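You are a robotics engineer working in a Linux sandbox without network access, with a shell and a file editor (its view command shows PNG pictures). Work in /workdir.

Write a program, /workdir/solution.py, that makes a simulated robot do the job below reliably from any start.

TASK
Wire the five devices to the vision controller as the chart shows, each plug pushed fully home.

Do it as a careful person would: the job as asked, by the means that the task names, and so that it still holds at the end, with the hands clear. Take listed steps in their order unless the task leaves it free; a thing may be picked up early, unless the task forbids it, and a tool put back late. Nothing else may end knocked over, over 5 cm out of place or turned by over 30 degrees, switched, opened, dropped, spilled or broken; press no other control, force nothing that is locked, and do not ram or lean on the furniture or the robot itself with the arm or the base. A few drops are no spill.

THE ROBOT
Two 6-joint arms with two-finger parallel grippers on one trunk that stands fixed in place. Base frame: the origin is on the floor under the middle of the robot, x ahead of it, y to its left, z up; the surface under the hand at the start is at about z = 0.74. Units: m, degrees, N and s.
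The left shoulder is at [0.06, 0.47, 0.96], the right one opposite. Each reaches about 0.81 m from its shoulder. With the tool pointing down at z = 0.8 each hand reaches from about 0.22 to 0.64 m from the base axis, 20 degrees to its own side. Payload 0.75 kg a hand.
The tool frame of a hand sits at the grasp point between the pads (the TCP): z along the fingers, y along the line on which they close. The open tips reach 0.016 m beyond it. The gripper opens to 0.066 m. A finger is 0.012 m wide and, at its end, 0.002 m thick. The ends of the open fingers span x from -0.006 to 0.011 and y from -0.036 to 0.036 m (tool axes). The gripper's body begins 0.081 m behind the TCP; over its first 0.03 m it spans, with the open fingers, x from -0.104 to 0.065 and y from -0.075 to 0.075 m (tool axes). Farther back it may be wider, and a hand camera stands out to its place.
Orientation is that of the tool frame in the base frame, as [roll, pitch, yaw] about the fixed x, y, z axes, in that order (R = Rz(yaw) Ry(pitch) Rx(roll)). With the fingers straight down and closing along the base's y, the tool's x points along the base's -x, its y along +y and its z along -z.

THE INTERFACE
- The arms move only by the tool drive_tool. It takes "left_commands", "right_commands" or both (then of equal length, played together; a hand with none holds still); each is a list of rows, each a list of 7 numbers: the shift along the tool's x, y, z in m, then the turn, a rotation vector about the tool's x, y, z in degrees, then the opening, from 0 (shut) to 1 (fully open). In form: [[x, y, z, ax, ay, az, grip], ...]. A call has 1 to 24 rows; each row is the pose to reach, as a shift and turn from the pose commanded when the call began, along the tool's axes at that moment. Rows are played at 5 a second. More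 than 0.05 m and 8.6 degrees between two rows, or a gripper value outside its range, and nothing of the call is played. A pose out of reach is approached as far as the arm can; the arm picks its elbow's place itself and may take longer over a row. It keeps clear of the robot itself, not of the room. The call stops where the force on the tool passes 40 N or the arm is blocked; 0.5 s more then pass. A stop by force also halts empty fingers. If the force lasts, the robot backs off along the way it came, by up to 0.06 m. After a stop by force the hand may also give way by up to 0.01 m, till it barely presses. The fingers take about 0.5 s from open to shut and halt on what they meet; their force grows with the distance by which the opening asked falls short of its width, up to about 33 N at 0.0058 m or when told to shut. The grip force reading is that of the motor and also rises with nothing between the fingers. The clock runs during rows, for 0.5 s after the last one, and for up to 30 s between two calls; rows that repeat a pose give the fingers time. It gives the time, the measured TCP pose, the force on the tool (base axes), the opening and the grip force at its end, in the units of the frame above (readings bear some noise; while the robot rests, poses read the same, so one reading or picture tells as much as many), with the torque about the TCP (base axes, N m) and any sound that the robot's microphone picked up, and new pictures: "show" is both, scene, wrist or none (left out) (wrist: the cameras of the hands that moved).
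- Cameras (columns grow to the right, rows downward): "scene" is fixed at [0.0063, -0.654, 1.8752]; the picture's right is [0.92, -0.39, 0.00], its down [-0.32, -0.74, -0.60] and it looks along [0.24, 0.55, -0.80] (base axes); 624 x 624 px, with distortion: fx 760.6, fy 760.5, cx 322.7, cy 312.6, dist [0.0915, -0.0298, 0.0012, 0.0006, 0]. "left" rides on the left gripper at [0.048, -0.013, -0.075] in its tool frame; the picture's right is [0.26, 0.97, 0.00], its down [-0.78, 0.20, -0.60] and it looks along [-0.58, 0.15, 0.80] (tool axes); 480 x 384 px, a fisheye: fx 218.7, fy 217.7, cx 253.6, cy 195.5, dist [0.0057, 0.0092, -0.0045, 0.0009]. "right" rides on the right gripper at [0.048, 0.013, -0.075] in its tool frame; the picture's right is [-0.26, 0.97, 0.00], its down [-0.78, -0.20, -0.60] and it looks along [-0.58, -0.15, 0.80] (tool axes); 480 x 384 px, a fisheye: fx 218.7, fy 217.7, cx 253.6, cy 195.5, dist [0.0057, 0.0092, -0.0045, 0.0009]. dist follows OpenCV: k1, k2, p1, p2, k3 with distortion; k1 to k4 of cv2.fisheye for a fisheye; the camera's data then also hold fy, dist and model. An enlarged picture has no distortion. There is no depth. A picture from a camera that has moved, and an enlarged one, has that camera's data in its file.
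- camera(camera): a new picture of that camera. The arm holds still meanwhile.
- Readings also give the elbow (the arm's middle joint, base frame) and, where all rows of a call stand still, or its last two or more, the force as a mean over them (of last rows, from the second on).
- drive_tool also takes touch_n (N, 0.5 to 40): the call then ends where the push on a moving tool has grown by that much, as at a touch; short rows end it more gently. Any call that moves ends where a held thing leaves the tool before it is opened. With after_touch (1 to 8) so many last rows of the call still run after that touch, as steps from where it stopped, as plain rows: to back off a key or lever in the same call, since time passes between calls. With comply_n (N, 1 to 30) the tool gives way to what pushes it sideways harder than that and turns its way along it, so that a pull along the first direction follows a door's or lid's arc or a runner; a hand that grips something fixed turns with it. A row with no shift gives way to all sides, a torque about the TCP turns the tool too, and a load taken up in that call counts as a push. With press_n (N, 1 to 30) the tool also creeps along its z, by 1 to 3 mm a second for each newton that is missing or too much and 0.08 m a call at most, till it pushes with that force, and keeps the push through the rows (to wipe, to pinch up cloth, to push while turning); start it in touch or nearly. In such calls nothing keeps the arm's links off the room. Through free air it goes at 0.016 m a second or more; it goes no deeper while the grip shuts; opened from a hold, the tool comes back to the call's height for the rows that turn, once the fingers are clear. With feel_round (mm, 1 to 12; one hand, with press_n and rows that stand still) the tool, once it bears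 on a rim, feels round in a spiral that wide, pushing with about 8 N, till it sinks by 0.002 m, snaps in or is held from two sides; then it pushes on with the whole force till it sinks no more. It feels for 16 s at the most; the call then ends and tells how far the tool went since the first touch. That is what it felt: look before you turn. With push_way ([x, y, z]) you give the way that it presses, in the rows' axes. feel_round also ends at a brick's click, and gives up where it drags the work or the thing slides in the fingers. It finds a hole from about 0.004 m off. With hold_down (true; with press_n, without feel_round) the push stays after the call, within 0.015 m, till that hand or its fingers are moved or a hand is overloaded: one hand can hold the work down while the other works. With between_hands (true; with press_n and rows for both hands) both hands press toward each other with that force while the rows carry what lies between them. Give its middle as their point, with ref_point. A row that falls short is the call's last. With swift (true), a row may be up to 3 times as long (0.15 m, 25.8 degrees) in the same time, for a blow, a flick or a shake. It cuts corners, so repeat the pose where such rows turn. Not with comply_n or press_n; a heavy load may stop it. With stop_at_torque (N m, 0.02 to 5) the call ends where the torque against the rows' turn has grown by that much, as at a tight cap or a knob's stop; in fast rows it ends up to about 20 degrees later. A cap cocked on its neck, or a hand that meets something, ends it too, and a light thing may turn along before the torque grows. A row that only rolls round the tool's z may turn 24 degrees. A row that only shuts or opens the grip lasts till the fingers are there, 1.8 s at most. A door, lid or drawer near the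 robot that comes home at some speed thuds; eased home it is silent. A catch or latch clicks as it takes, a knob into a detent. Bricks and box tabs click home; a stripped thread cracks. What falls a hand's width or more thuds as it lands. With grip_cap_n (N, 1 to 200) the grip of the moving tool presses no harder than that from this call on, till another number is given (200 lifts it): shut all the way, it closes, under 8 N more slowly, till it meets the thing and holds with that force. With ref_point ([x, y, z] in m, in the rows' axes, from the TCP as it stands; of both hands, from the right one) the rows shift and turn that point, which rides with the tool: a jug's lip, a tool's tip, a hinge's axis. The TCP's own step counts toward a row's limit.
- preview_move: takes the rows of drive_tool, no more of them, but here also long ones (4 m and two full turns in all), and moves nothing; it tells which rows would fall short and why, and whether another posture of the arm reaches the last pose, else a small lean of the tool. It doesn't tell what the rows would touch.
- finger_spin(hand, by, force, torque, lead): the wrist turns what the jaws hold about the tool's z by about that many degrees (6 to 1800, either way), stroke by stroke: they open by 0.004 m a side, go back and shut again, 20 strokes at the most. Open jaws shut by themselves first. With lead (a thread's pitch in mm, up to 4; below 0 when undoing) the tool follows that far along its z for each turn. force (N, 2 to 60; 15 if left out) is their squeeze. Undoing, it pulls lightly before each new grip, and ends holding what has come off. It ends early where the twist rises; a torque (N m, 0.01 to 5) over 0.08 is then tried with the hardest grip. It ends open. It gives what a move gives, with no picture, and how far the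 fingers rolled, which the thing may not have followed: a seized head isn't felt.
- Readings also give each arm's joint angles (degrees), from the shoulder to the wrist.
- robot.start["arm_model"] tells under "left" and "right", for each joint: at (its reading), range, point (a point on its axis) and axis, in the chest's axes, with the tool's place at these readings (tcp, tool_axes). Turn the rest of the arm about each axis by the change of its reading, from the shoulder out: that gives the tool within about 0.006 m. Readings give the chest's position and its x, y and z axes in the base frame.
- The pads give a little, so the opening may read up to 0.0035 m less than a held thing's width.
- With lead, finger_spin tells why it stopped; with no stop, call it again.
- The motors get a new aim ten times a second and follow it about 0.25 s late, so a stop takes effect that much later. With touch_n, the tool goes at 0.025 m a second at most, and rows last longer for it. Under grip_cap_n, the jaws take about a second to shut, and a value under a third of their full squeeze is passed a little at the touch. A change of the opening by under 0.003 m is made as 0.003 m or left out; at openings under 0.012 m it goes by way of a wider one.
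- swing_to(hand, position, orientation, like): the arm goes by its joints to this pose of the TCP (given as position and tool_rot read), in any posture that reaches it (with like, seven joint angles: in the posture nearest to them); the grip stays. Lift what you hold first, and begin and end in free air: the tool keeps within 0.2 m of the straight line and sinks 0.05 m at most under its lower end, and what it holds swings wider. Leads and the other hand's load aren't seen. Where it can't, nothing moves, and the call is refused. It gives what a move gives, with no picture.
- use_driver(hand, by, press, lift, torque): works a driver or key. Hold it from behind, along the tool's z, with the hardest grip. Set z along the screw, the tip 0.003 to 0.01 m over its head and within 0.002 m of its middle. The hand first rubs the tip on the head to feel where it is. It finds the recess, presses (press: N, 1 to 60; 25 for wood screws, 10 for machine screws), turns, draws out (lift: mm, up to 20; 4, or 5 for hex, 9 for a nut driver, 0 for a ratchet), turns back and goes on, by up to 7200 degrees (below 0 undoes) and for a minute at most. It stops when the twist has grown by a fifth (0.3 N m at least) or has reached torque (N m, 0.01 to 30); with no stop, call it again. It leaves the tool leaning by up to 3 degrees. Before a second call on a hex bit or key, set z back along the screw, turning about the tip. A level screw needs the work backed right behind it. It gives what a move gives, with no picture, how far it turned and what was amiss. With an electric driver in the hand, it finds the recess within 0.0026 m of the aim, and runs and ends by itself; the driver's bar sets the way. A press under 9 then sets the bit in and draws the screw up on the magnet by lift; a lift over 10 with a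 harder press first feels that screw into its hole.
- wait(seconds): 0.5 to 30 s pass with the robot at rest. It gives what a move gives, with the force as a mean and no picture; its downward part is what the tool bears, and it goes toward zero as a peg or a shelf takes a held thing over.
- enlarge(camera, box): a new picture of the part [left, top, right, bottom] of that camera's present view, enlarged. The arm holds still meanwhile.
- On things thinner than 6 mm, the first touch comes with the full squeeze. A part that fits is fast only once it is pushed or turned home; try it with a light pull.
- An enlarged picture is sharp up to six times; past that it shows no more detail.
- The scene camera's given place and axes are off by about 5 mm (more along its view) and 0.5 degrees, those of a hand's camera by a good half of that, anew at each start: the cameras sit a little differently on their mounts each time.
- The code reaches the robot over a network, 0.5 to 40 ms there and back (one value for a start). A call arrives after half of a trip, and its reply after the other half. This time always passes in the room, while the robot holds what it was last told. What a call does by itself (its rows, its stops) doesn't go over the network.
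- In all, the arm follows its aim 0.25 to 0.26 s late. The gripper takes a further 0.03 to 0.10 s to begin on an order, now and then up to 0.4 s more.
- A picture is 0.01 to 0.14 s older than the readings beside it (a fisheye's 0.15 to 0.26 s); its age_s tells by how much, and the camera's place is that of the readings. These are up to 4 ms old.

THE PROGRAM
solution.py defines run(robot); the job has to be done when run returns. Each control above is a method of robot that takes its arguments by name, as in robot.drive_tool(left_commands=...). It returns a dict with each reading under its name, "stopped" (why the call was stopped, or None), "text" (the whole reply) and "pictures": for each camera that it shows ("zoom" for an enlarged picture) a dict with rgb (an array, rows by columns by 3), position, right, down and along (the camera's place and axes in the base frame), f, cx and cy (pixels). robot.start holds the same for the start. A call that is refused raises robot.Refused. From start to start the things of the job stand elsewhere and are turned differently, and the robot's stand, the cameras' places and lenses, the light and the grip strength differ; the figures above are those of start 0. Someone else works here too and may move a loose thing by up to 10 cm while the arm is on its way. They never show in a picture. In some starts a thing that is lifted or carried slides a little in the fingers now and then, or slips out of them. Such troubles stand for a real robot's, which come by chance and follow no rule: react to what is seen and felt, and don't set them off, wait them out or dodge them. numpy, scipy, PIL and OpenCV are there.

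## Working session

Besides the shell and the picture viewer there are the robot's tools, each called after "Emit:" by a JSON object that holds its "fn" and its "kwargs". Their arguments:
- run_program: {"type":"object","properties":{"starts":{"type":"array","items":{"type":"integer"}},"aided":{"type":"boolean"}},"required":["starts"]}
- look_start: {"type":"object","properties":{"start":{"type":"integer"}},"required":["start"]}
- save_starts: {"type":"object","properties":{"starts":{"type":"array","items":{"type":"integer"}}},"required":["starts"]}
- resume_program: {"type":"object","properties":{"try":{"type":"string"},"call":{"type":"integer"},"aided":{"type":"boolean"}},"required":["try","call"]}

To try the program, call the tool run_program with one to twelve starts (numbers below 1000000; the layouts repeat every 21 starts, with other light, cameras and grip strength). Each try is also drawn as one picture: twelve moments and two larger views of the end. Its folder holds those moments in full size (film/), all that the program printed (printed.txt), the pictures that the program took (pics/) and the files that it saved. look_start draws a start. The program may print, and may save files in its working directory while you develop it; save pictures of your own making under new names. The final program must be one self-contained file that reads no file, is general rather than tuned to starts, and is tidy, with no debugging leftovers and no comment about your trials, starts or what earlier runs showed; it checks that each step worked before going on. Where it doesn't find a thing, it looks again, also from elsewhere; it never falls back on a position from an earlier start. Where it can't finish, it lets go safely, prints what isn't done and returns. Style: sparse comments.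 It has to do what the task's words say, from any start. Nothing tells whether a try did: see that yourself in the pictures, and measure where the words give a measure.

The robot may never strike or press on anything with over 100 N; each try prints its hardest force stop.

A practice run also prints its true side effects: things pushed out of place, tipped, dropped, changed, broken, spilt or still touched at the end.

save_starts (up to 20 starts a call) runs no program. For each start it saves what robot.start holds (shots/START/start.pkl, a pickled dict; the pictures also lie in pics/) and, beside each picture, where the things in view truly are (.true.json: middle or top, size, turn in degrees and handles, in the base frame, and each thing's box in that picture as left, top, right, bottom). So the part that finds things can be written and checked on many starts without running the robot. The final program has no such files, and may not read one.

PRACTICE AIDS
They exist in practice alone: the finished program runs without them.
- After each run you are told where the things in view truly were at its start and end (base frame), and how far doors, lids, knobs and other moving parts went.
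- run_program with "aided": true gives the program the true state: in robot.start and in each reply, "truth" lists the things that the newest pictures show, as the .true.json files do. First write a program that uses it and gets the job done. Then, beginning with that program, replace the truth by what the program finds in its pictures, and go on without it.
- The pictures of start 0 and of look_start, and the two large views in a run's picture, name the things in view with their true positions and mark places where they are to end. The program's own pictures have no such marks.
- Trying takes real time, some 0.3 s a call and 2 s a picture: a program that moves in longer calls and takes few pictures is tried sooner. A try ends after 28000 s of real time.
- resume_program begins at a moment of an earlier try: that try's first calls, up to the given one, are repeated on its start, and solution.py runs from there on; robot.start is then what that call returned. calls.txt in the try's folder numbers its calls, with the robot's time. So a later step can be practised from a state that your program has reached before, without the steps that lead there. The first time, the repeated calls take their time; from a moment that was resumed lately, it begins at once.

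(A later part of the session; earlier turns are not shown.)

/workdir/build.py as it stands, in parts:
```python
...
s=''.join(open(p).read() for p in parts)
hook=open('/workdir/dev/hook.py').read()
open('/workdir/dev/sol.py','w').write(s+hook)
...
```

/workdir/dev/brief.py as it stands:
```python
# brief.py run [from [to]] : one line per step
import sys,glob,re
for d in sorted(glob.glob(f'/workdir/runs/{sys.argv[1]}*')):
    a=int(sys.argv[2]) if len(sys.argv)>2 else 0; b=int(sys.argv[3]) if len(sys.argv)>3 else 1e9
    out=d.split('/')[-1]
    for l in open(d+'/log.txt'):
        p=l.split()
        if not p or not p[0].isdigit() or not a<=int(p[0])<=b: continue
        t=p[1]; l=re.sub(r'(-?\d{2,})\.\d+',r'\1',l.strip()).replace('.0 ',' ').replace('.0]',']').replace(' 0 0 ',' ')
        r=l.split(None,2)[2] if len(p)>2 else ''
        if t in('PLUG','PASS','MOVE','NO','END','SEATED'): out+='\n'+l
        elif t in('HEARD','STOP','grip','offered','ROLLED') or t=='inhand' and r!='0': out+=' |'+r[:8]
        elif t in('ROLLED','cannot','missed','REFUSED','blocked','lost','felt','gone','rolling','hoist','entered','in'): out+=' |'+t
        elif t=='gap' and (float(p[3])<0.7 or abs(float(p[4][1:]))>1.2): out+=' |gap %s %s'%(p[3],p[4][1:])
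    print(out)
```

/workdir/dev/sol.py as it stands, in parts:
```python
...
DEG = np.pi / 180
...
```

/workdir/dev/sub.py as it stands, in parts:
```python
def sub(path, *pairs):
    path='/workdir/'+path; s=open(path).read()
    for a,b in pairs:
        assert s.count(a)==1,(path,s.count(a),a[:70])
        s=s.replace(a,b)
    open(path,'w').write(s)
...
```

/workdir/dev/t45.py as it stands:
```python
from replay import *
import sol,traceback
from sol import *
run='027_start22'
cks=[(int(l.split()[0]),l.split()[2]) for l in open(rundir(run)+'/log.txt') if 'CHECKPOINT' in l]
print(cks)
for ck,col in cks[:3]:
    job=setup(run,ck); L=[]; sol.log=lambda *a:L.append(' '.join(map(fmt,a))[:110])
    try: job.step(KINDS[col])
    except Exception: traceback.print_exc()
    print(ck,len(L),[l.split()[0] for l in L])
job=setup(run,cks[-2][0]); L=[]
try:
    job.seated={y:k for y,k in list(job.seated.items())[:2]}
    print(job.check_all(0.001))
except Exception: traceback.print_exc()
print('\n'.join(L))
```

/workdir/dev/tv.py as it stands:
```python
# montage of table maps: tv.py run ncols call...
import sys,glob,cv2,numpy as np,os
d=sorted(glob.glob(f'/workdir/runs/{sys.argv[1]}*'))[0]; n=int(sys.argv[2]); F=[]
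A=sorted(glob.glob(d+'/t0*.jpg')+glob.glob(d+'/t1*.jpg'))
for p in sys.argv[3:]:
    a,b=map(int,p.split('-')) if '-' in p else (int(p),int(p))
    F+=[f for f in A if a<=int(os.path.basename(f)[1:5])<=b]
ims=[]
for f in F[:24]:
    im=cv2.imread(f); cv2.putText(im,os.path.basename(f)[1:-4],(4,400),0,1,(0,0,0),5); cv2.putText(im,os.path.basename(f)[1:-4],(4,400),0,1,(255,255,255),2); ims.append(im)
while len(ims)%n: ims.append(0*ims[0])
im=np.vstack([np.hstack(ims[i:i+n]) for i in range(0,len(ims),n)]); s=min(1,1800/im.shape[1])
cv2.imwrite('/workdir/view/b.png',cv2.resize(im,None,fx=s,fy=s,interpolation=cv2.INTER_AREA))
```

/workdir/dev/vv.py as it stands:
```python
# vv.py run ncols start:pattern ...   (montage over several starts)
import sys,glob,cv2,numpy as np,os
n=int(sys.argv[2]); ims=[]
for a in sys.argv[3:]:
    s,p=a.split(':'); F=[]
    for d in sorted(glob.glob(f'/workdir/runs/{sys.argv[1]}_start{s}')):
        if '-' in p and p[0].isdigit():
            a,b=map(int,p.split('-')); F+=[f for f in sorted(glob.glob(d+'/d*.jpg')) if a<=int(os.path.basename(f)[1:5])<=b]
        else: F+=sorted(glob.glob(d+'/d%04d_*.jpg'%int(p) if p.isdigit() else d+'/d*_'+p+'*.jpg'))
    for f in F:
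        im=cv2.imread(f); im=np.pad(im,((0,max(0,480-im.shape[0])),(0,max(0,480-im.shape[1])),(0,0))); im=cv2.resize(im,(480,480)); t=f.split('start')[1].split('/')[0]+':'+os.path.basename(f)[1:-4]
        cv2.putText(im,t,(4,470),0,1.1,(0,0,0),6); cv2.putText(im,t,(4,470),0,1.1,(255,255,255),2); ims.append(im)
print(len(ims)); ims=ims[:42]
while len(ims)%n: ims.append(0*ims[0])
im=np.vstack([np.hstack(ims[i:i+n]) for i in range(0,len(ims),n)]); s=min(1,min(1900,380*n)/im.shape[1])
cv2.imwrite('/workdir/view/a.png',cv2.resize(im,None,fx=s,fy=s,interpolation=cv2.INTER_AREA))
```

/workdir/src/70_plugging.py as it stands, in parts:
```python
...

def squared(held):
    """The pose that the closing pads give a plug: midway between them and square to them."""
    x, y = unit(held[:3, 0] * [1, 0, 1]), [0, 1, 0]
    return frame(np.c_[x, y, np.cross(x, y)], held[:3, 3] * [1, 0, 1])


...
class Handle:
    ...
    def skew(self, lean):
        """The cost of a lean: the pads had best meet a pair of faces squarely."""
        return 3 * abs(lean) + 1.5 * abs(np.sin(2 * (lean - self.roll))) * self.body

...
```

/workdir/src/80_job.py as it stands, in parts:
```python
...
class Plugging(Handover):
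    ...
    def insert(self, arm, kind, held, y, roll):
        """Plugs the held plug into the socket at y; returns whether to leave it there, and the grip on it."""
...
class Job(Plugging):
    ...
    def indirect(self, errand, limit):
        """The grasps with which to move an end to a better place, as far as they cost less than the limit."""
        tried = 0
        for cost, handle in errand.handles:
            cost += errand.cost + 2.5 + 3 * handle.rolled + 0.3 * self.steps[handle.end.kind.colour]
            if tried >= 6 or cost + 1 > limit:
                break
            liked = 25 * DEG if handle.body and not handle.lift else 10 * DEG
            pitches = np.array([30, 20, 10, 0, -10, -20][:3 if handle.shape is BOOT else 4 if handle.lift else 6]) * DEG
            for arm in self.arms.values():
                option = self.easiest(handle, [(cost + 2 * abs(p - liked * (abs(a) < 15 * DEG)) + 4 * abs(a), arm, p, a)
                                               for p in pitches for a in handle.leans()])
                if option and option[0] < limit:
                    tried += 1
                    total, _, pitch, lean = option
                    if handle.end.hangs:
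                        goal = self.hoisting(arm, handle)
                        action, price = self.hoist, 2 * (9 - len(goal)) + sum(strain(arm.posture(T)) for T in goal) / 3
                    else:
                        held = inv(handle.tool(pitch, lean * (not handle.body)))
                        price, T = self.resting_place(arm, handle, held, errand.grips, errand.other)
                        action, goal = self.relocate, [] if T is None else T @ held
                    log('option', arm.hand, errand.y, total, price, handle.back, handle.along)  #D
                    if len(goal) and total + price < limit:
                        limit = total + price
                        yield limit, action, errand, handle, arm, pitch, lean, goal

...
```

```bash
cd /workdir && cat > /tmp/e5.py <<'EOF'
import sys; sys.path.insert(0,'/workdir/dev')
from sub import *
sub('src/70_plugging.py',
("""def squared(held):""","""def leaning(lean):
    \"\"\"The cost of a sideways lean; a steep one may push the thing away.\"\"\"
    return 3.5 * abs(lean) + 25 * max(0, abs(lean) - 20 * DEG)


def squared(held):"""),
("return 3 * abs(lean) + 1.5 * abs(np.sin(2 * (lean - self.roll))) * self.body","return leaning(lean) + 1.5 * abs(np.sin(2 * (lean - self.roll))) * self.body"))
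sub('src/80_job.py',("+ 4 * abs(a), arm, p, a)","+ leaning(a), arm, p, a)"))
EOF
python3 /tmp/e5.py; python3 build.py dev/full.py; cd dev; python3 t45.py 2>&1 | tail -16 | cut -c1-150; cd ..; cp -r src dev/src_029; : > /tmp/mem.log
```

```text
[(38, 'white'), (57, 'white'), (89, 'white'), (127, 'red'), (133, 'red'), (146, 'red'), (154, 'red'), (182, 'red'), (218, 'blue'), (240, 'blue'), (246
38 15 ['ends', 'option', 'option', 'option', 'option', 'option', 'errands', 'MOVE', 'lying', 'hindrance', 'lying', 'down', 'grip', 'inhand', 'lay']
57 31 ['ends', 'errands', 'PLUG', 'lying', 'hindrance', 'lying', 'down', 'grip', 'inhand', 'face', 'held', 'near', 'face', 'held', 'at', 'face', 'held
89 38 ['ends', 'errands', 'PLUG', 'lying', 'hindrance', 'lying', 'down', 'grip', 'inhand', 'face', 'held', 'near', 'face', 'held', 'at', 'face', 'held
False
high 0 0.2 [-4.0 -0.6 0.0 -0.0 0.0 8.1]
high 0 0.833 [1.1 0.1 0.0 0.1 0.1 7.9]
high 0 0.178 [-4.0 -0.7 0.0 -0.1 0.1 10.8]
high 0 0 [0.0 0.0 0.0 0.0 0.0 -0.0]
high 0 0 [0.0 0.0 0.0 0.0 0.0 -0.0]
high 0 0 [0.0 0.0 0.0 -0.0 0.0 0.0]
gap 0 0 [0.0 0.0 0.0 0.0 0.0 -0.6]
gap 0 0.264 [2.6 -0.4 0.0 0.1 0.2 -6.3]
gap 0 0 [0.0 0.0 0.0 0.0 0.0 -0.0]
gap 5 0.995 [-0.3 0.0 0.1 1.4 -0.1 -0.8]
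gap 10 0.965 [-0.5 -0.2 -0.1 0.9 -1.1 2.6]
```

Emit:
{"fn": "run_program", "kwargs": {"starts": [21,23,25,27,30,33,34,35,36,59]}}

```text
start 21: the program ran to its end; ended at 909 s after 660 calls; force stops 0; side effects: none; picture: runs/030_start21/film.png
truly, at the start (base frame, m): green lead middle [0.24, -0.104, 0.743]; green plug middle [0.185, 0.074, 0.747], turned 11.0 degrees; green plug middle [0.229, 0.07, 0.747], turned 11.0 degrees; red lead middle [0.327, -0.289, 0.743]; red plug middle [0.373, -0.124, 0.746], turned -23.0 degrees; red plug middle [0.407, -0.151, 0.746], turned -23.0 degrees; yellow lead middle [0.264, 0.194, 0.743]; yellow plug middle [0.291, 0.037, 0.746], turned -170.0 degrees; yellow plug middle [0.33, 0.057, 0.746], turned -170.0 degrees; white lead middle [0.38, 0.204, 0.743]; white plug middle [0.381, 0.065, 0.746], turned -143.0 degrees; white plug middle [0.407, 0.1, 0.746], turned -143.0 degrees; blue lead middle [0.353, 0.351, 0.743]; blue plug middle [0.305, 0.197, 0.746], turned 170.0 degrees; blue plug middle [0.348, 0.201, 0.746], turned 170.0 degrees
truly, at the end (base frame, m): green lead middle [0.41, 0.297, 0.757]; green plug middle [0.503, 0.425, 0.782], turned -90.0 degrees; green plug middle [0.503, 0.116, 0.782], turned -90.0 degrees; red lead middle [0.404, 0.117, 0.762]; red plug middle [0.501, 0.33, 0.782], turned -90.0 degrees; red plug middle [0.5, 0.072, 0.782], turned -91.0 degrees; yellow lead middle [0.378, 0.175, 0.772]; yellow plug middle [0.503, 0.028, 0.782], turned -90.0 degrees; yellow plug middle [0.503, 0.238, 0.782], turned -91.0 degrees; white lead middle [0.39, -0.033, 0.762]; white plug middle [0.501, -0.144, 0.782], turned -94.0 degrees; white plug middle [0.501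, -0.016, 0.782], turned -90.0 degrees; blue lead middle [0.37, -0.127, 0.76]; blue plug middle [0.501, -0.28, 0.782], turned -91.0 degrees; blue plug middle [0.501, -0.059, 0.782], turned -93.0 degrees
All ten plugs are home.

start 23: the program ran to its end; ended at 866 s after 641 calls; force stops 0; side effects: none; picture: runs/030_start23/film.png
truly, at the start (base frame, m): green lead middle [0.367, -0.121, 0.743]; green plug middle [0.294, 0.05, 0.747], turned 13.0 degrees; green plug middle [0.338, 0.051, 0.747], turned 16.0 degrees; red lead middle [0.465, -0.219, 0.745]; red plug middle [0.372, -0.12, 0.747], turned -100.0 degrees; red plug middle [0.449, -0.061, 0.747], turned 173.0 degrees; yellow lead middle [0.306, 0.252, 0.744]; yellow plug middle [0.195, 0.131, 0.746], turned 145.0 degrees; yellow plug middle [0.236, 0.12, 0.746], turned 148.0 degrees; white lead middle [0.415, 0.232, 0.744]; white plug middle [0.392, 0.097, 0.746], turned 176.0 degrees; white plug middle [0.433, 0.103, 0.746], turned 178.0 degrees; blue lead middle [0.366, 0.321, 0.745]; blue plug middle [0.325, 0.158, 0.746], turned 166.0 degrees; blue plug middle [0.364, 0.179, 0.746], turned 168.0 degrees
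truly, at the end (base frame, m): green lead middle [0.367, 0.269, 0.755]; green plug middle [0.503, 0.475, 0.782], turned -89.0 degrees; green plug middle [0.503, 0.165, 0.782], turned -88.0 degrees; red lead middle [0.473, 0.234, 0.77]; red plug middle [0.5, 0.38, 0.783], turned 89.0 degrees; red plug middle [0.501, 0.122, 0.782], turned 89.0 degrees; yellow lead middle [0.468, 0.165, 0.77]; yellow plug middle [0.503, 0.078, 0.782], turned -91.0 degrees; yellow plug middle [0.503, 0.288, 0.782], turned -90.0 degrees; white lead middle [0.375, -0.016, 0.758]; white plug middle [0.501, -0.095, 0.782], turned -89.0 degrees; white plug middle [0.501, 0.034, 0.782], turned -89.0 degrees; blue lead middle [0.431, -0.028, 0.774]; blue plug middle [0.501, -0.229, 0.782], turned -93.0 degrees; blue plug middle [0.501, -0.009, 0.782], turned -92.0 degrees
All ten plugs are home.

start 25: the program ran to its end; ended at 800 s after 543 calls; force stops 1, the hardest at 40 N; side effects: none; picture: runs/030_start25/film.png
truly, at the start (base frame, m): green lead middle [0.312, -0.182, 0.743]; green plug middle [0.332, 0.002, 0.747], turned -10.0 degrees; green plug middle [0.37, -0.017, 0.747], turned -12.0 degrees; red lead middle [0.431, -0.145, 0.744]; red plug middle [0.433, 0.026, 0.746], turned 180.0 degrees; red plug middle [0.476, 0.003, 0.747], turned 163.0 degrees; yellow lead middle [0.248, 0.355, 0.743]; yellow plug middle [0.212, 0.197, 0.746], turned 174.0 degrees; yellow plug middle [0.255, 0.205, 0.746], turned 174.0 degrees; white lead middle [0.426, 0.266, 0.743]; white plug middle [0.448, 0.128, 0.746], turned -163.0 degrees; white plug middle [0.484, 0.152, 0.746], turned -163.0 degrees; blue lead middle [0.335, 0.238, 0.743]; blue plug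 middle [0.317, 0.077, 0.746], turned -179.0 degrees; blue plug middle [0.358, 0.089, 0.746], turned -179.0 degrees
truly, at the end (base frame, m): green lead middle [0.343, 0.213, 0.759]; green plug middle [0.503, 0.375, 0.783], turned -90.0 degrees; green plug middle [0.503, 0.066, 0.782], turned -90.0 degrees; red lead middle [0.368, 0.147, 0.761]; red plug middle [0.5, 0.28, 0.782], turned 91.0 degrees; red plug middle [0.5, 0.022, 0.782], turned 90.0 degrees; yellow lead middle [0.357, 0.09, 0.759]; yellow plug middle [0.503, -0.022, 0.782], turned -91.0 degrees; yellow plug middle [0.503, 0.188, 0.782], turned -90.0 degrees; white lead middle [0.373, -0.125, 0.761]; white plug middle [0.501, -0.195, 0.782], turned -91.0 degrees; white plug middle [0.501, -0.067, 0.782], turned -88.0 degrees; blue lead middle [0.464, -0.192, 0.783]; blue plug middle [0.501, -0.331, 0.782], turned -89.0 degrees; blue plug middle [0.501, -0.111, 0.782], turned -89.0 degrees
All ten plugs are home.

start 27: the program ran to its end; ended at 1182 s after 893 calls; force stops 0; side effects: none; picture: runs/030_start27/film.png
truly, at the start (base frame, m): green lead middle [0.229, -0.252, 0.743]; green plug middle [0.239, -0.066, 0.747], turned -10.0 degrees; green plug middle [0.279, -0.085, 0.747], turned -10.0 degrees; red lead middle [0.318, -0.237, 0.743]; red plug middle [0.352, -0.069, 0.746], turned -18.0 degrees; red plug middle [0.388, -0.093, 0.746], turned -18.0 degrees; yellow lead middle [0.24, 0.266, 0.743]; yellow plug middle [0.2, 0.109, 0.746], turned 173.0 degrees; yellow plug middle [0.243, 0.115, 0.746], turned 173.0 degrees; white lead middle [0.411, 0.197, 0.744]; white plug middle [0.432, 0.059, 0.746], turned -163.0 degrees; white plug middle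 [0.468, 0.082, 0.746], turned -163.0 degrees; blue lead middle [0.361, 0.236, 0.743]; blue plug middle [0.306, 0.083, 0.746], turned 168.0 degrees; blue plug middle [0.35, 0.087, 0.746], turned 168.0 degrees
truly, at the end (base frame, m): green lead middle [0.343, 0.215, 0.757]; green plug middle [0.503, 0.375, 0.783], turned -90.0 degrees; green plug middle [0.503, 0.066, 0.782], turned -90.0 degrees; red lead middle [0.455, 0.054, 0.778]; red plug middle [0.5, 0.279, 0.782], turned -86.0 degrees; red plug middle [0.5, 0.02, 0.782], turned -85.0 degrees; yellow lead middle [0.357, 0.089, 0.759]; yellow plug middle [0.503, -0.022, 0.782], turned -90.0 degrees; yellow plug middle [0.503, 0.188, 0.782], turned -90.0 degrees; white lead middle [0.461, -0.112, 0.766]; white plug middle [0.501, -0.066, 0.781], turned -90.0 degrees; white plug middle [0.501, -0.196, 0.781], turned -89.0 degrees; blue lead middle [0.486, -0.181, 0.776]; blue plug middle [0.501, -0.33, 0.782], turned -92.0 degrees; blue plug middle [0.501, -0.109, 0.782], turned 86.0 degrees
All ten plugs are home.

start 30: the program ran to its end; ended at 954 s after 640 calls; force stops 0; side effects: none; picture: runs/030_start30/film.png
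truly, at the start (base frame, m): green lead middle [0.32, -0.3, 0.743]; green plug middle [0.251, -0.128, 0.747], turned 15.0 degrees; green plug middle [0.295, -0.128, 0.747], turned 15.0 degrees; red lead middle [0.451, -0.357, 0.744]; red plug middle [0.372, -0.208, 0.746], turned 26.0 degrees; red plug middle [0.415, -0.201, 0.746], turned 26.0 degrees; yellow lead middle [0.409, 0.151, 0.743]; yellow plug middle [0.324, 0.012, 0.746], turned 156.0 degrees; yellow plug middle [0.367, 0.006, 0.746], turned 156.0 degrees; white lead middle [0.483, 0.213, 0.744]; white plug middle [0.451, 0.088, 0.746], turned 157.0 degrees; white plug middle [0.494, 0.083, 0.746], turned 157.0 degrees; blue lead middle [0.293, 0.287, 0.743]; blue plug middle [0.32, 0.127, 0.746], turned -163.0 degrees; blue plug middle [0.356, 0.151, 0.746], turned -163.0 degrees
truly, at the end (base frame, m): green lead middle [0.401, 0.134, 0.765]; green plug middle [0.503, 0.375, 0.782], turned -90.0 degrees; green plug middle [0.503, 0.065, 0.782], turned -88.0 degrees; red lead middle [0.38, 0.083, 0.757]; red plug middle [0.5, 0.279, 0.782], turned -87.0 degrees; red plug middle [0.5, 0.021, 0.782], turned -87.0 degrees; yellow lead middle [0.36, 0.093, 0.755]; yellow plug middle [0.503, -0.022, 0.782], turned -91.0 degrees; yellow plug middle [0.503, 0.188, 0.782], turned -90.0 degrees; white lead middle [0.414, -0.115, 0.756]; white plug middle [0.501, -0.194, 0.782], turned 87.0 degrees; white plug middle [0.501, -0.067, 0.782], turned -88.0 degrees; blue lead middle [0.383, -0.159, 0.76]; blue plug middle [0.501, -0.33, 0.782], turned -92.0 degrees; blue plug middle [0.501, -0.109, 0.782], turned -92.0 degrees
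All ten plugs are home.

start 33: the program ran to its end; ended at 920 s after 665 calls; force stops 0; side effects: none; picture: runs/030_start33/film.png
truly, at the start (base frame, m): green lead middle [0.239, -0.254, 0.743]; green plug middle [0.267, -0.07, 0.747], turned -15.0 degrees; green plug middle [0.305, -0.093, 0.747], turned -15.0 degrees; red lead middle [0.377, -0.355, 0.743]; red plug middle [0.408, -0.186, 0.746], turned -17.0 degrees; red plug middle [0.445, -0.209, 0.746], turned -17.0 degrees; yellow lead middle [0.273, 0.134, 0.743]; yellow plug middle [0.328, -0.019, 0.746], turned -153.0 degrees; yellow plug middle [0.36, 0.011, 0.746], turned -153.0 degrees; white lead middle [0.415, 0.11, 0.743]; white plug middle [0.437, -0.027, 0.746], turned -163.0 degrees; white plug middle [0.474, -0.003, 0.746], turned -163.0 degrees; blue lead middle [0.284, 0.292, 0.743]; blue plug middle [0.322, 0.135, 0.746], turned -159.0 degrees; blue plug middle [0.357, 0.161, 0.746], turned -159.0 degrees
truly, at the end (base frame, m): green lead middle [0.343, 0.215, 0.759]; green plug middle [0.503, 0.375, 0.782], turned -90.0 degrees; green plug middle [0.503, 0.066, 0.782], turned -90.0 degrees; red lead middle [0.357, 0.173, 0.756]; red plug middle [0.501, 0.28, 0.782], turned -90.0 degrees; red plug middle [0.5, 0.022, 0.782], turned -91.0 degrees; yellow lead middle [0.358, 0.075, 0.758]; yellow plug middle [0.503, -0.022, 0.782], turned -90.0 degrees; yellow plug middle [0.503, 0.188, 0.782], turned -90.0 degrees; white lead middle [0.391, -0.08, 0.765]; white plug middle [0.501, -0.195, 0.782], turned -90.0 degrees; white plug middle [0.501, -0.066, 0.782], turned -90.0 degrees; blue lead middle [0.356, -0.214, 0.759]; blue plug middle [0.501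, -0.33, 0.782], turned -91.0 degrees; blue plug middle [0.501, -0.111, 0.782], turned -88.0 degrees
All ten plugs are home.

start 34: the program ran to its end; ended at 844 s after 601 calls; force stops 0; side effects: none; picture: runs/030_start34/film.png
truly, at the start (base frame, m): green lead middle [0.271, -0.323, 0.743]; green plug middle [0.22, -0.144, 0.747], turned 9.0 degrees; green plug middle [0.264, -0.149, 0.747], turned 9.0 degrees; red lead middle [0.427, -0.309, 0.743]; red plug middle [0.396, -0.146, 0.746], turned 16.0 degrees; red plug middle [0.44, -0.146, 0.746], turned 16.0 degrees; yellow lead middle [0.227, 0.311, 0.743]; yellow plug middle [0.233, 0.148, 0.746], turned -171.0 degrees; yellow plug middle [0.273, 0.167, 0.746], turned -170.0 degrees; white lead middle [0.439, 0.121, 0.743]; white plug middle [0.408, -0.015, 0.746], turned 175.0 degrees; white plug middle [0.451, -0.006, 0.746], turned 175.0 degrees; blue lead middle [0.323, 0.319, 0.743]; blue plug middle [0.32, 0.157, 0.746], turned -174.0 degrees; blue plug middle [0.36, 0.174, 0.746], turned -174.0 degrees
truly, at the end (base frame, m): green lead middle [0.343, 0.212, 0.759]; green plug middle [0.503, 0.375, 0.783], turned -90.0 degrees; green plug middle [0.503, 0.066, 0.782], turned -90.0 degrees; red lead middle [0.362, 0.112, 0.755]; red plug middle [0.5, 0.279, 0.782], turned -88.0 degrees; red plug middle [0.501, 0.021, 0.782], turned -89.0 degrees; yellow lead middle [0.357, 0.088, 0.76]; yellow plug middle [0.503, -0.022, 0.782], turned -90.0 degrees; yellow plug middle [0.503, 0.188, 0.782], turned -90.0 degrees; white lead middle [0.425, -0.089, 0.77]; white plug middle [0.501, -0.196, 0.782], turned -89.0 degrees; white plug middle [0.501, -0.065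, 0.782], turned -92.0 degrees; blue lead middle [0.424, -0.18, 0.765]; blue plug middle [0.501, -0.33, 0.782], turned -90.0 degrees; blue plug middle [0.501, -0.11, 0.782], turned -90.0 degrees
All ten plugs are home.

start 35: the program ran to its end; ended at 951 s after 620 calls; force stops 0; side effects: none; picture: runs/030_start35/film.png
truly, at the start (base frame, m): green lead middle [0.382, -0.218, 0.743]; green plug middle [0.25, -0.087, 0.747], turned 39.0 degrees; green plug middle [0.29, -0.07, 0.747], turned 39.0 degrees; red lead middle [0.423, -0.124, 0.744]; red plug middle [0.434, 0.046, 0.746], turned -11.0 degrees; red plug middle [0.473, 0.03, 0.746], turned -9.0 degrees; yellow lead middle [0.288, 0.307, 0.743]; yellow plug middle [0.231, 0.155, 0.746], turned 167.0 degrees; yellow plug middle [0.275, 0.157, 0.746], turned 167.0 degrees; white lead middle [0.461, 0.299, 0.743]; white plug middle [0.444, 0.161, 0.746], turned -179.0 degrees; white plug middle [0.486, 0.174, 0.746], turned -179.0 degrees; blue lead middle [0.438, 0.191, 0.747]; blue plug middle [0.345, 0.063, 0.746], turned 148.0 degrees; blue plug middle [0.387, 0.051, 0.746], turned 148.0 degrees
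truly, at the end (base frame, m): green lead middle [0.345, 0.198, 0.759]; green plug middle [0.503, 0.375, 0.783], turned -90.0 degrees; green plug middle [0.503, 0.066, 0.782], turned -90.0 degrees; red lead middle [0.35, 0.165, 0.757]; red plug middle [0.5, 0.28, 0.782], turned -90.0 degrees; red plug middle [0.5, 0.023, 0.782], turned -92.0 degrees; yellow lead middle [0.358, 0.09, 0.757]; yellow plug middle [0.503, -0.022, 0.782], turned -90.0 degrees; yellow plug middle [0.503, 0.188, 0.782], turned -90.0 degrees; white lead middle [0.424, -0.133, 0.767]; white plug middle [0.501, -0.195, 0.782], turned -91.0 degrees; white plug middle [0.501, -0.066, 0.782], turned -89.0 degrees; blue lead middle [0.355, -0.225, 0.759]; blue plug middle [0.501, -0.33, 0.782], turned -92.0 degrees; blue plug middle [0.501, -0.111, 0.782], turned -88.0 degrees
All ten plugs are home.

start 36: the program ran to its end; ended at 1076 s after 734 calls; force stops 1, the hardest at 40 N; side effects: none; picture: runs/030_start36/film.png
truly, at the start (base frame, m): green lead middle [0.254, -0.208, 0.743]; green plug middle [0.263, -0.022, 0.747], turned -8.0 degrees; green plug middle [0.302, -0.041, 0.747], turned -12.0 degrees; red lead middle [0.324, -0.213, 0.744]; red plug middle [0.407, -0.063, 0.746], turned -35.0 degrees; red plug middle [0.434, -0.097, 0.746], turned -36.0 degrees; yellow lead middle [0.319, 0.189, 0.746]; yellow plug middle [0.339, 0.031, 0.746], turned -174.0 degrees; yellow plug middle [0.379, 0.05, 0.746], turned -173.0 degrees; white lead middle [0.399, 0.205, 0.745]; white plug middle [0.427, 0.07, 0.746], turned -160.0 degrees; white plug middle [0.464, 0.093, 0.746], turned -161.0 degrees; blue lead middle [0.369, 0.259, 0.743]; blue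 plug middle [0.292, 0.115, 0.746], turned 160.0 degrees; blue plug middle [0.334, 0.115, 0.746], turned 163.0 degrees
truly, at the end (base frame, m): green lead middle [0.343, 0.26, 0.759]; green plug middle [0.503, 0.425, 0.782], turned -90.0 degrees; green plug middle [0.503, 0.116, 0.782], turned -90.0 degrees; red lead middle [0.452, 0.136, 0.758]; red plug middle [0.5, 0.073, 0.782], turned -92.0 degrees; red plug middle [0.5, 0.33, 0.782], turned -89.0 degrees; yellow lead middle [0.378, 0.118, 0.767]; yellow plug middle [0.502, 0.238, 0.782], turned -90.0 degrees; yellow plug middle [0.503, 0.028, 0.782], turned 90.0 degrees; white lead middle [0.399, -0.1, 0.764]; white plug middle [0.501, -0.145, 0.782], turned -90.0 degrees; white plug middle [0.501, -0.016, 0.782], turned -88.0 degrees; blue lead middle [0.443, -0.186, 0.772]; blue plug middle [0.501, -0.279, 0.782], turned -93.0 degrees; blue plug middle [0.501, -0.061, 0.783], turned -88.0 degrees
All ten plugs are home.

start 59: the program ran to its end; ended at 2343 s after 1652 calls; force stops 0; side effects: none; picture: runs/030_start59/film.png
truly, at the start (base frame, m): green lead middle [0.349, -0.229, 0.743]; green plug middle [0.232, -0.084, 0.747], turned 33.0 degrees; green plug middle [0.274, -0.072, 0.747], turned 33.0 degrees; red lead middle [0.472, -0.291, 0.744]; red plug middle [0.434, -0.132, 0.746], turned 20.0 degrees; red plug middle [0.478, -0.129, 0.746], turned 20.0 degrees; yellow lead middle [0.32, 0.139, 0.747]; yellow plug middle [0.222, 0.006, 0.746], turned 154.0 degrees; yellow plug middle [0.268, 0.002, 0.748], turned 150.0 degrees; white lead middle [0.35, 0.153, 0.746]; white plug middle [0.354, 0.013, 0.746], turned -172.0 degrees; white plug middle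 [0.391, 0.033, 0.746], turned -170.0 degrees; blue lead middle [0.359, 0.225, 0.745]; blue plug middle [0.278, 0.086, 0.747], turned 162.0 degrees; blue plug middle [0.323, 0.078, 0.746], turned 159.0 degrees
truly, at the end (base frame, m): green lead middle [0.426, 0.214, 0.771]; green plug middle [0.503, 0.067, 0.782], turned 87.0 degrees; green plug middle [0.503, 0.375, 0.782], turned -90.0 degrees; red lead middle [0.405, 0.077, 0.761]; red plug middle [0.5, 0.279, 0.781], turned -87.0 degrees; red plug middle [0.5, 0.02, 0.782], turned -84.0 degrees; yellow lead middle [0.436, 0.077, 0.759]; yellow plug middle [0.374, -0.162, 0.747], turned 169.0 degrees; yellow plug middle [0.503, 0.188, 0.782], turned -90.0 degrees; white lead middle [0.421, -0.106, 0.765]; white plug middle [0.501, -0.194, 0.782], turned 87.0 degrees; white plug middle [0.501, -0.066, 0.782], turned 90.0 degrees; blue lead middle [0.445, -0.168, 0.763]; blue plug middle [0.501, -0.33, 0.782], turned -89.0 degrees; blue plug middle [0.501, -0.111, 0.782], turned -88.0 degrees
Not done: yellow lead to the controller's TRIGGER socket
```

```bash
cd /workdir; sort -k2 -n /tmp/mem.log | tail -1; grep -h END runs/030_*/log.txt | tr '\n' ';'; echo; python3 dev/brief.py 030_start59 | cut -c1-200
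```

```text
20:32:42 2227 1756
660 END real 1.83e+03 cpu 99.3;641 END real 1.73e+03 cpu 92.6;543 END real 1.5e+03 cpu 88.9;893 END real 2.35e+03 cpu 150;640 END real 1.9e+03 cpu 107;665 END real 1.78e+03 cpu 89.9;601 END real 1.65e+03 cpu 96.4;620 END real 1.72e+03 cpu 133;734 END real 1.96e+03 cpu 112;1652 END real 4.84e+03 cpu 293;
030_start59
43 PLUG white right -0.195 [364 0.6 -80] (0.016, 0) [15 10 -0 0] |17 |snap |felt
72 MOVE white right -0.066 [477 -90 -91] tow 0.085 [0 0] to [330 -105 -36] |2.9
89 PLUG white right -0.066 [442 -158 -20] (0.021, 0) [30 0 -0 0] |-73
96 PLUG white right -0.066 [447 -155 -12] (0.023, 0.004) [30 0 -0 -73] |10 |90 |0.754 0. |0.599 0. |10 [-3.4 |0.295 0. |0.675 0. |16 [-2.8 |felt |snap
156 MOVE red right 0.28 [448 -117 110] (0.016, 0) [20 0] to [390 90 99] |11
172 PLUG red left 0.28 [391 83 120] (0.016, 0) [20 0] |11 |snap
202 MOVE red right 0.022 [458 -67 -22] cord 0.015 [10 0] to [380 38 41] |2.2
220 PLUG red left 0.022 [447 44 -20] (0.016, 0) [30 0] |11 |snap
249 PLUG blue right -0.33 [216 -30 -170] (0.016, 0) [20 0 -0 0] |19 |snap
282 PLUG blue right -0.11 [233 -45 180] (0.016, 0) [30 0 -0 0] |31
291 PLUG blue right -0.11 [231 -49 -174] (0.023, 0.004) [30 0 -0 31] |22 |31 |0.064 0. |0.897 0. |10 [-1.2 |0.235 0. |0.87 0.8 |19 [0 1. |snap |felt
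355 MOVE yellow left -0.022 [344 -100 -23] tow 0.055 [30 0] to [405 420 -90] |3.2 |pop |gap 0 -0.0 |gap 0 -0.0 |gap 0 0.0 |gap 0 -0.0 |gap 0.879 -2.7 |gap 0.968 -1.8
451 PLUG blue right -0.33 [489 -252 30] (0.016, 0) [20 0 -0 0] |88
458 PLUG blue right -0.33 [486 -254 30] (0.023, 0) [20 0 -0 88] |10 |90 |0.732 0. |0.923 0. |10 [-4.3 |0.52 0.9 |0.74 0.7 |19 [-2.6 |snap |pop
518 MOVE yellow left 0.188 [320 231 -160] (0.016, 0) [20 0] to [315 195 -151] |11 |gap 0.0631 -4.4 |gap 0.0721 3.2 |gap 0.076 1.6 |gap 0.0784 2.3
576 MOVE blue right -0.33 [458 -317 150] (0.016, 0) [0 0] to [420 -390 148] |gone
588 MOVE blue right -0.33 [464 -284 -130] (0.016, 0) [-10 0] to [420 -435 -119] |gone
599 PLUG blue right -0.33 [462 -270 50] (0.016, 0) [20 0 -0 0] |blocked
606 PLUG blue right -0.33 [459 -271 54] (0.016, 0.004) [20 0 -0 0.3] |0
620 PLUG blue right -0.33 [463 -270 50] (0.016, 0) [20 0 -0 0] |blocked
627 MOVE blue right -0.33 [460 -271 54] (0.009, 0.004) [10 0] to [417 -197 70] |2.6
641 PLUG blue right -0.33 [447 -279 40] (0.016, 0) [20 0 -0 0] |21
664 PLUG blue right -0.33 [431 -246 20] (0.016, 0) [20 0 -0 0] |gone
673 PLUG blue right -0.33 [514 -282 40] (0.021, 0) [40 0 -0 0] |-36
682 PLUG blue right -0.33 [510 -283 41] (0.023, 0.004) [25 0 -0 -36] |gone
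691 PLUG blue right -0.33 [480 -270 50] (0.016, 0) [20 0 -0 0] |19 |snap |pop
728 PLUG yellow left 0.188 [314 205 140] (0.016, 0) [25 -10 0 0] |11 |snap |gap 0 -0.0 |gap 0 -0.0 |gap 0 -0.0 |gap 0 0.0
797 PLUG blue right -0.33 [446 -319 0] (0.016, 0) [20 0 -0 0] |-25
804 PLUG blue right -0.33 [443 -322 -1.6] (0.023, 0.004) [20 0 -0 -25] |gone
813 PLUG blue right -0.33 [444 -322 -1.2] (0.023, 0.004) [20 0 -0 -25] |10 |90 |0.83 0.8 |0.677 0. |11 [-1.7 |0.191 0. |0.23 0.2
854 PLUG blue right -0.33 [349 -112 20] (0.016, 0) [20 0 -0 0] |86
861 PLUG blue right -0.33 [350 -111 14] (0.023, 0) [20 0 -0 86] |10 |90 |0.814 0. |0.832 0. |10 [-4.3 |0.357 0. |0.755 0. |19 [0.3  |snap |felt
925 MOVE yellow right -0.022 [461 -65 -30] (0.016, 0.004) [10 0] to [420 -180 -46] |2.6
946 MOVE yellow left -0.022 [460 202 -120] (0.016, 0) [0 20] to [300 -75 -78] |gone
960 PASS yellow left -0.022 [448 216 -140] (0.003, 0) [-30 30] |gone
976 NO PLAN
988 MOVE yellow left -0.022 [490 248 40] (0.039, 0.0) [20 0] to [285 -75 -148] |gone
1002 NO PLAN
1014 NO PLAN
1026 NO PLAN
1038 NO PLAN
1050 NO PLAN
1062 NO PLAN
1074 NO PLAN
1082 MOVE green right 0.375 [235 -74 120] (0.016, 0.004) [20 0] to [300 75 76]
1095 MOVE green right 0.375 [222 -77 120] (0.016, 0) [20 10] to [300 75 73] |13
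1111 PLUG green left 0.375 [235 -32 160] (0.016, 0) [20 0] |13 |snap |gap 0.628 -0.6
1148 MOVE green left 0.066 [498 481 100] (0.016, 0) [0 0] to [420 465 124] |89
1155 PLUG green left 0.066 [495 490 97] (0.023, 0) [20 -20 0 89] |12 |90 |0.74 0.7 |0.746 0. |12 [-1.8 |0.453 0. |0.668 0. |15 [-2.6
1208 PLUG green left 0.066 [443 481 50] (0.016, 0) [30 0] |46
1215 PLUG green left 0.066 [438 485 57] (0.023, 0.004) [30 46] |18 |45 |thud |left sto
1236 PLUG green left 0.066 [508 440 20] (0.016, 0) [30 0] |22
1243 PLUG green left 0.066 [504 444 24] (0.023, 0.004) [30 10 0 22] |14 |snap
1281 MOVE yellow left -0.022 [405 -5.3 -69] cord 0.045 [10 0] to [371 21 -115] |2.6
1306 MOVE yellow right -0.022 [443 -48 -20] (0.009, 0.004) [10 0] to [420 -180 -32] |10
1326 PLUG yellow right -0.022 [381 -150 -90] (0.016, 0) [30 0 -0 0] |gone
1333 PLUG yellow right -0.022 [382 -150 -90] (0.016, 0.004) [30 0 -0 0] |gone
1340 PLUG yellow right -0.022 [381 -171 -90] (0.016, 0) [30 0 -0 0] |gone
1347 PLUG yellow right -0.022 [381 -170 -90] (0.016, 0.004) [30 0 -0 0] |gone
1354 PLUG yellow right -0.022 [381 -171 -90] (0.016, 0) [30 0 -0 0] |gone
1365 MOVE yellow left -0.022 [515 143 -50] (0.011, 0) [20 30] to [315 -90 -71] |gone
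1379 MOVE yellow right -0.022 [382 -160 94] tow 0.015 [10 0] to [270 90 113] |gone |0
1409 PASS yellow left -0.022 [471 200 120] (0.003, 0) [-30 -30 0 30] |gone
1425 MOVE yellow right -0.022 [381 -103 -89] tow 0.065 [10 0] to [300 0 -63] |2.6 |pop |gap 0.0513 -1.5 |gap 0.187 -1.9 |gap 0.204 -1.9 |gap 0.237 -2.3
1481 MOVE white left -0.195 [490 36 -20] (0.037, 0.0) [10 0] to [375 -60 -58] |5.8 |left sto
1497 MOVE white left -0.195 [496 33 -20] (0.037, 0.0) [20 0] to [390 -90 -62] |5.8
1513 PLUG white right -0.195 [371 -92 -100] (0.016, 0.004) [20 0 -0 0] |17 |snap |felt
1549 MOVE yellow left -0.022 [515 140 -50] (0.021, 0) [10 30] to [330 -90 -68] |gone
1563 NO PLAN
1575 NO PLAN
1587 NO PLAN
1599 NO PLAN
1611 NO PLAN
1623 NO PLAN
1650 SEATED 9 {'green': 0, 'red': 0, 'yellow': 30, 'white': 0, 'blue': 0}
1652 END real 4.84e+03 cpu 293
```

View /workdir/runs/030_start59/film.png

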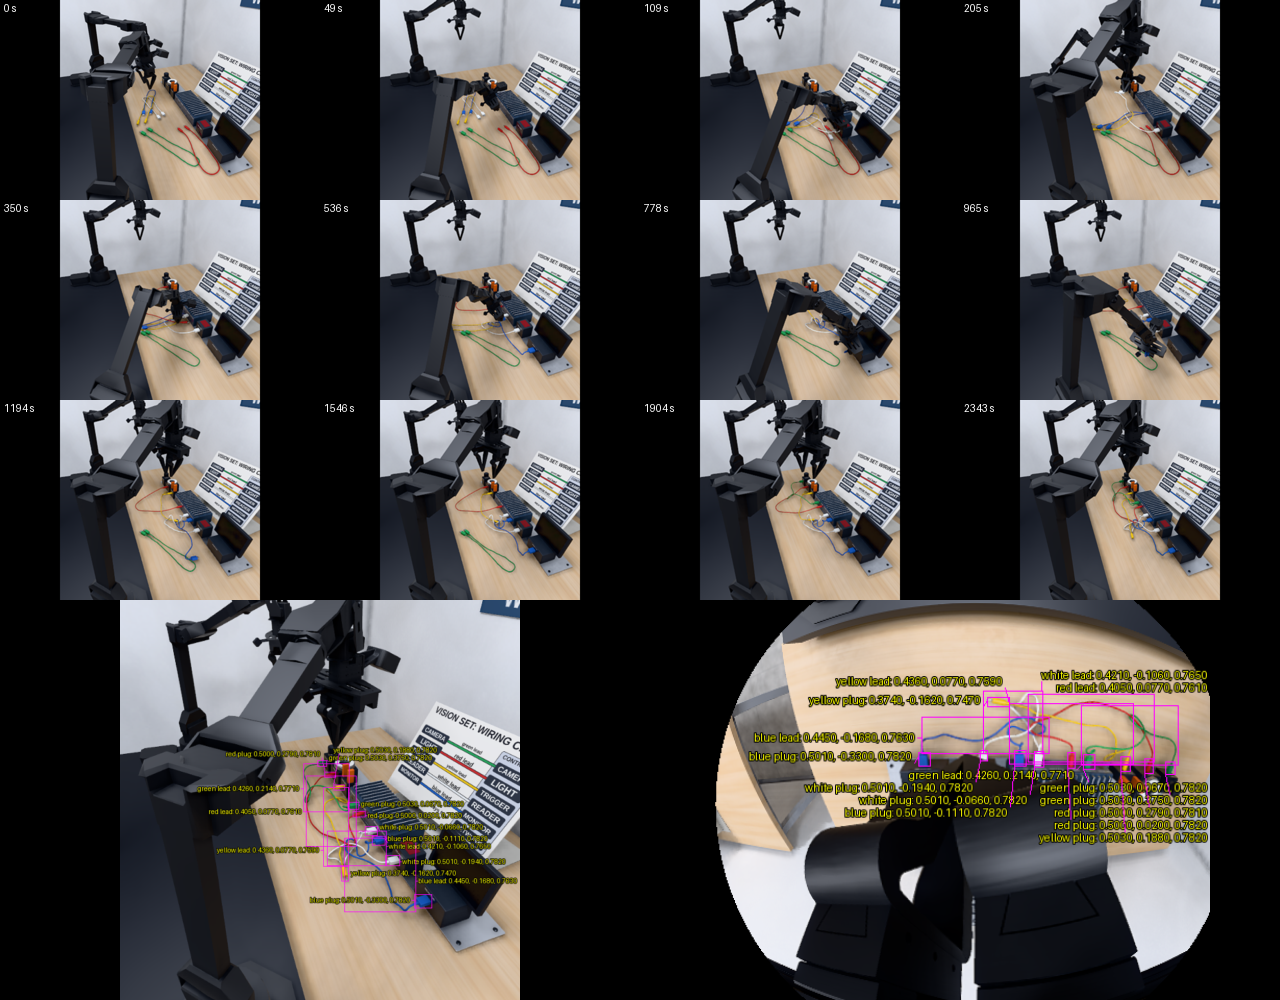

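```bash
cd /workdir && grep -E "mount" runs/030_start59/log.txt | cut -c1-150; awk '$1>=1306 && $1<=1380' runs/030_start59/log.txt | grep -v option | cut -c1-150;  python3 dev/vv.py 030 5 59:1306-1380; python3 dev/tv.py 030_start59 2 355 518 925 946 976 1326 1563 1652
```

```text
0 mount left 0.806 [0.5 0.9 1.0 0.0 0.0 -0.2] [197.0 169.0 143.0]
4 mount left 0.941 [0.2 0.9 0.6 0.0 -0.0 -0.4] [201.0 171.0 144.0]
4 mount right 0.758 [2.4 1.0 0.8 -0.0 -0.0 0.0] [207.0 181.0 156.0]
8 mount right 0.991 [2.4 1.0 0.4 -0.1 -0.1 -0.0] [215.0 190.0 165.0]
1306 ends yellow 0.57 (True, '[443.1 -48.4 -20.0]', 60)
1306 errands (-0.022, 2.7) 17.5r 15.6r 14.4r
1306 MOVE yellow right -0.022 [443.1 -48.4 -20.0] (0.009, 0.004) [10.0 0.0] to [420.0 -180.0 -32.1]
1311 lying [0.67, 0.61] 0.675 [441.2 -50.2 751.2 0.2 0.4 -15.5]
1311 hindrance 0.009 0.0769
1313 lying [0.61, 0.63] 0.633 [440.2 -50.2 751.4 -2.0 1.1 -15.4]
1314 down [-1.2 0.1 1.2] [0.7 0.5 3.0]
1315 grip 10.9
1315 inhand 0
1319 lay [412.4 -175.2 763.3 180.0 11.2 147.9] 10.9
1321 CHECKPOINT yellow
1326 ends yellow 0.75 (True, '[381.0 -150.4 -90.0]', 60)
1326 errands (-0.022, 0.0) 4.1p 8.5p 6.6p 8.8p
1326 PLUG yellow right -0.022 [381.0 -150.4 -90.0] (0.016, 0) [30.0 0.0 -0.0 0.0]
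1328 lying [0.2, 0.2] 0.255 [374.6 -152.9 753.3 -6.9 14.8 -98.1]
1328 gone
1328 CHECKPOINT yellow
1333 ends yellow 0.77 (True, '[382.0 -150.7 -90.0]', 60)
1333 errands (-0.022, 0.0) 9.1p 9.6p 12.1p 9.8p
1333 PLUG yellow right -0.022 [382.0 -150.7 -90.0] (0.016, 0.004) [30.0 0.0 -0.0 0.0]
1335 lying [0.18, 0.25] 0.246 [376.2 -149.9 746.0 -8.6 -8.4 -93.5]
1335 gone
1335 CHECKPOINT yellow
1340 ends yellow 0.72 (True, '[381.0 -171.0 -90.0]', 60)
1340 errands (-0.022, 0.0) 4.8p 2.7p 5.5p 8.8p
1340 PLUG yellow right -0.022 [381.0 -171.0 -90.0] (0.016, 0) [30.0 0.0 -0.0 0.0]
1342 lying [0.34, 0.25] 0.343 [370.1 -172.1 750.9 -0.9 6.8 -101.1]
1342 gone
1342 CHECKPOINT yellow
1347 ends yellow 0.73 (True, '[381.0 -170.4 -90.0]', 60)
1347 errands (-0.022, 0.0) 5.9p 7.7p 10.4p 9.8p
1347 PLUG yellow right -0.022 [381.0 -170.4 -90.0] (0.016, 0.004) [30.0 0.0 -0.0 0.0]
1349 lying [0.3, 0.26] 0.304 [369.1 -175.9 747.8 0.9 0.8 -103.1]
1349 gone
1349 CHECKPOINT yellow
1354 ends yellow 0.74 (True, '[381.0 -171.0 -90.0]', 60)
1354 errands (-0.022, 0.0) 9.8p 7.5p 10.2p 9.8p
1354 PLUG yellow right -0.022 [381.0 -171.0 -90.0] (0.016, 0) [30.0 0.0 -0.0 0.0]
1356 lying [0.32, 0.26] 0.324 [369.3 -175.0 749.1 1.2 1.2 -102.8]
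1356 gone
1356 CHECKPOINT yellow
1365 ends yellow 0.55 (True, '[515.6 143.8 -50.0]', 12)
1365 errands (-0.022, 3.3) 21.8r
1365 MOVE yellow left -0.022 [515.6 143.8 -50.0] (0.011, 0) [20.0 30.0] to [315.0 -90.0 -71.1]
1370 lying [0.26, 0.23] 0.259 [515.1 144.0 745.5 -0.2 -1.4 -42.5]
1370 gone
1370 CHECKPOINT yellow
1379 ends yellow (False, '[385.3 -174.9 -78.4]', 81)
1379 errands (-0.022, 0.0) 18.7r 14.6r 14.4r
1379 MOVE yellow right -0.022 [382.7 -160.1 94.4] tow 0.015 [10.0 0.0] to [270.0 90.0 113.5]
8
```

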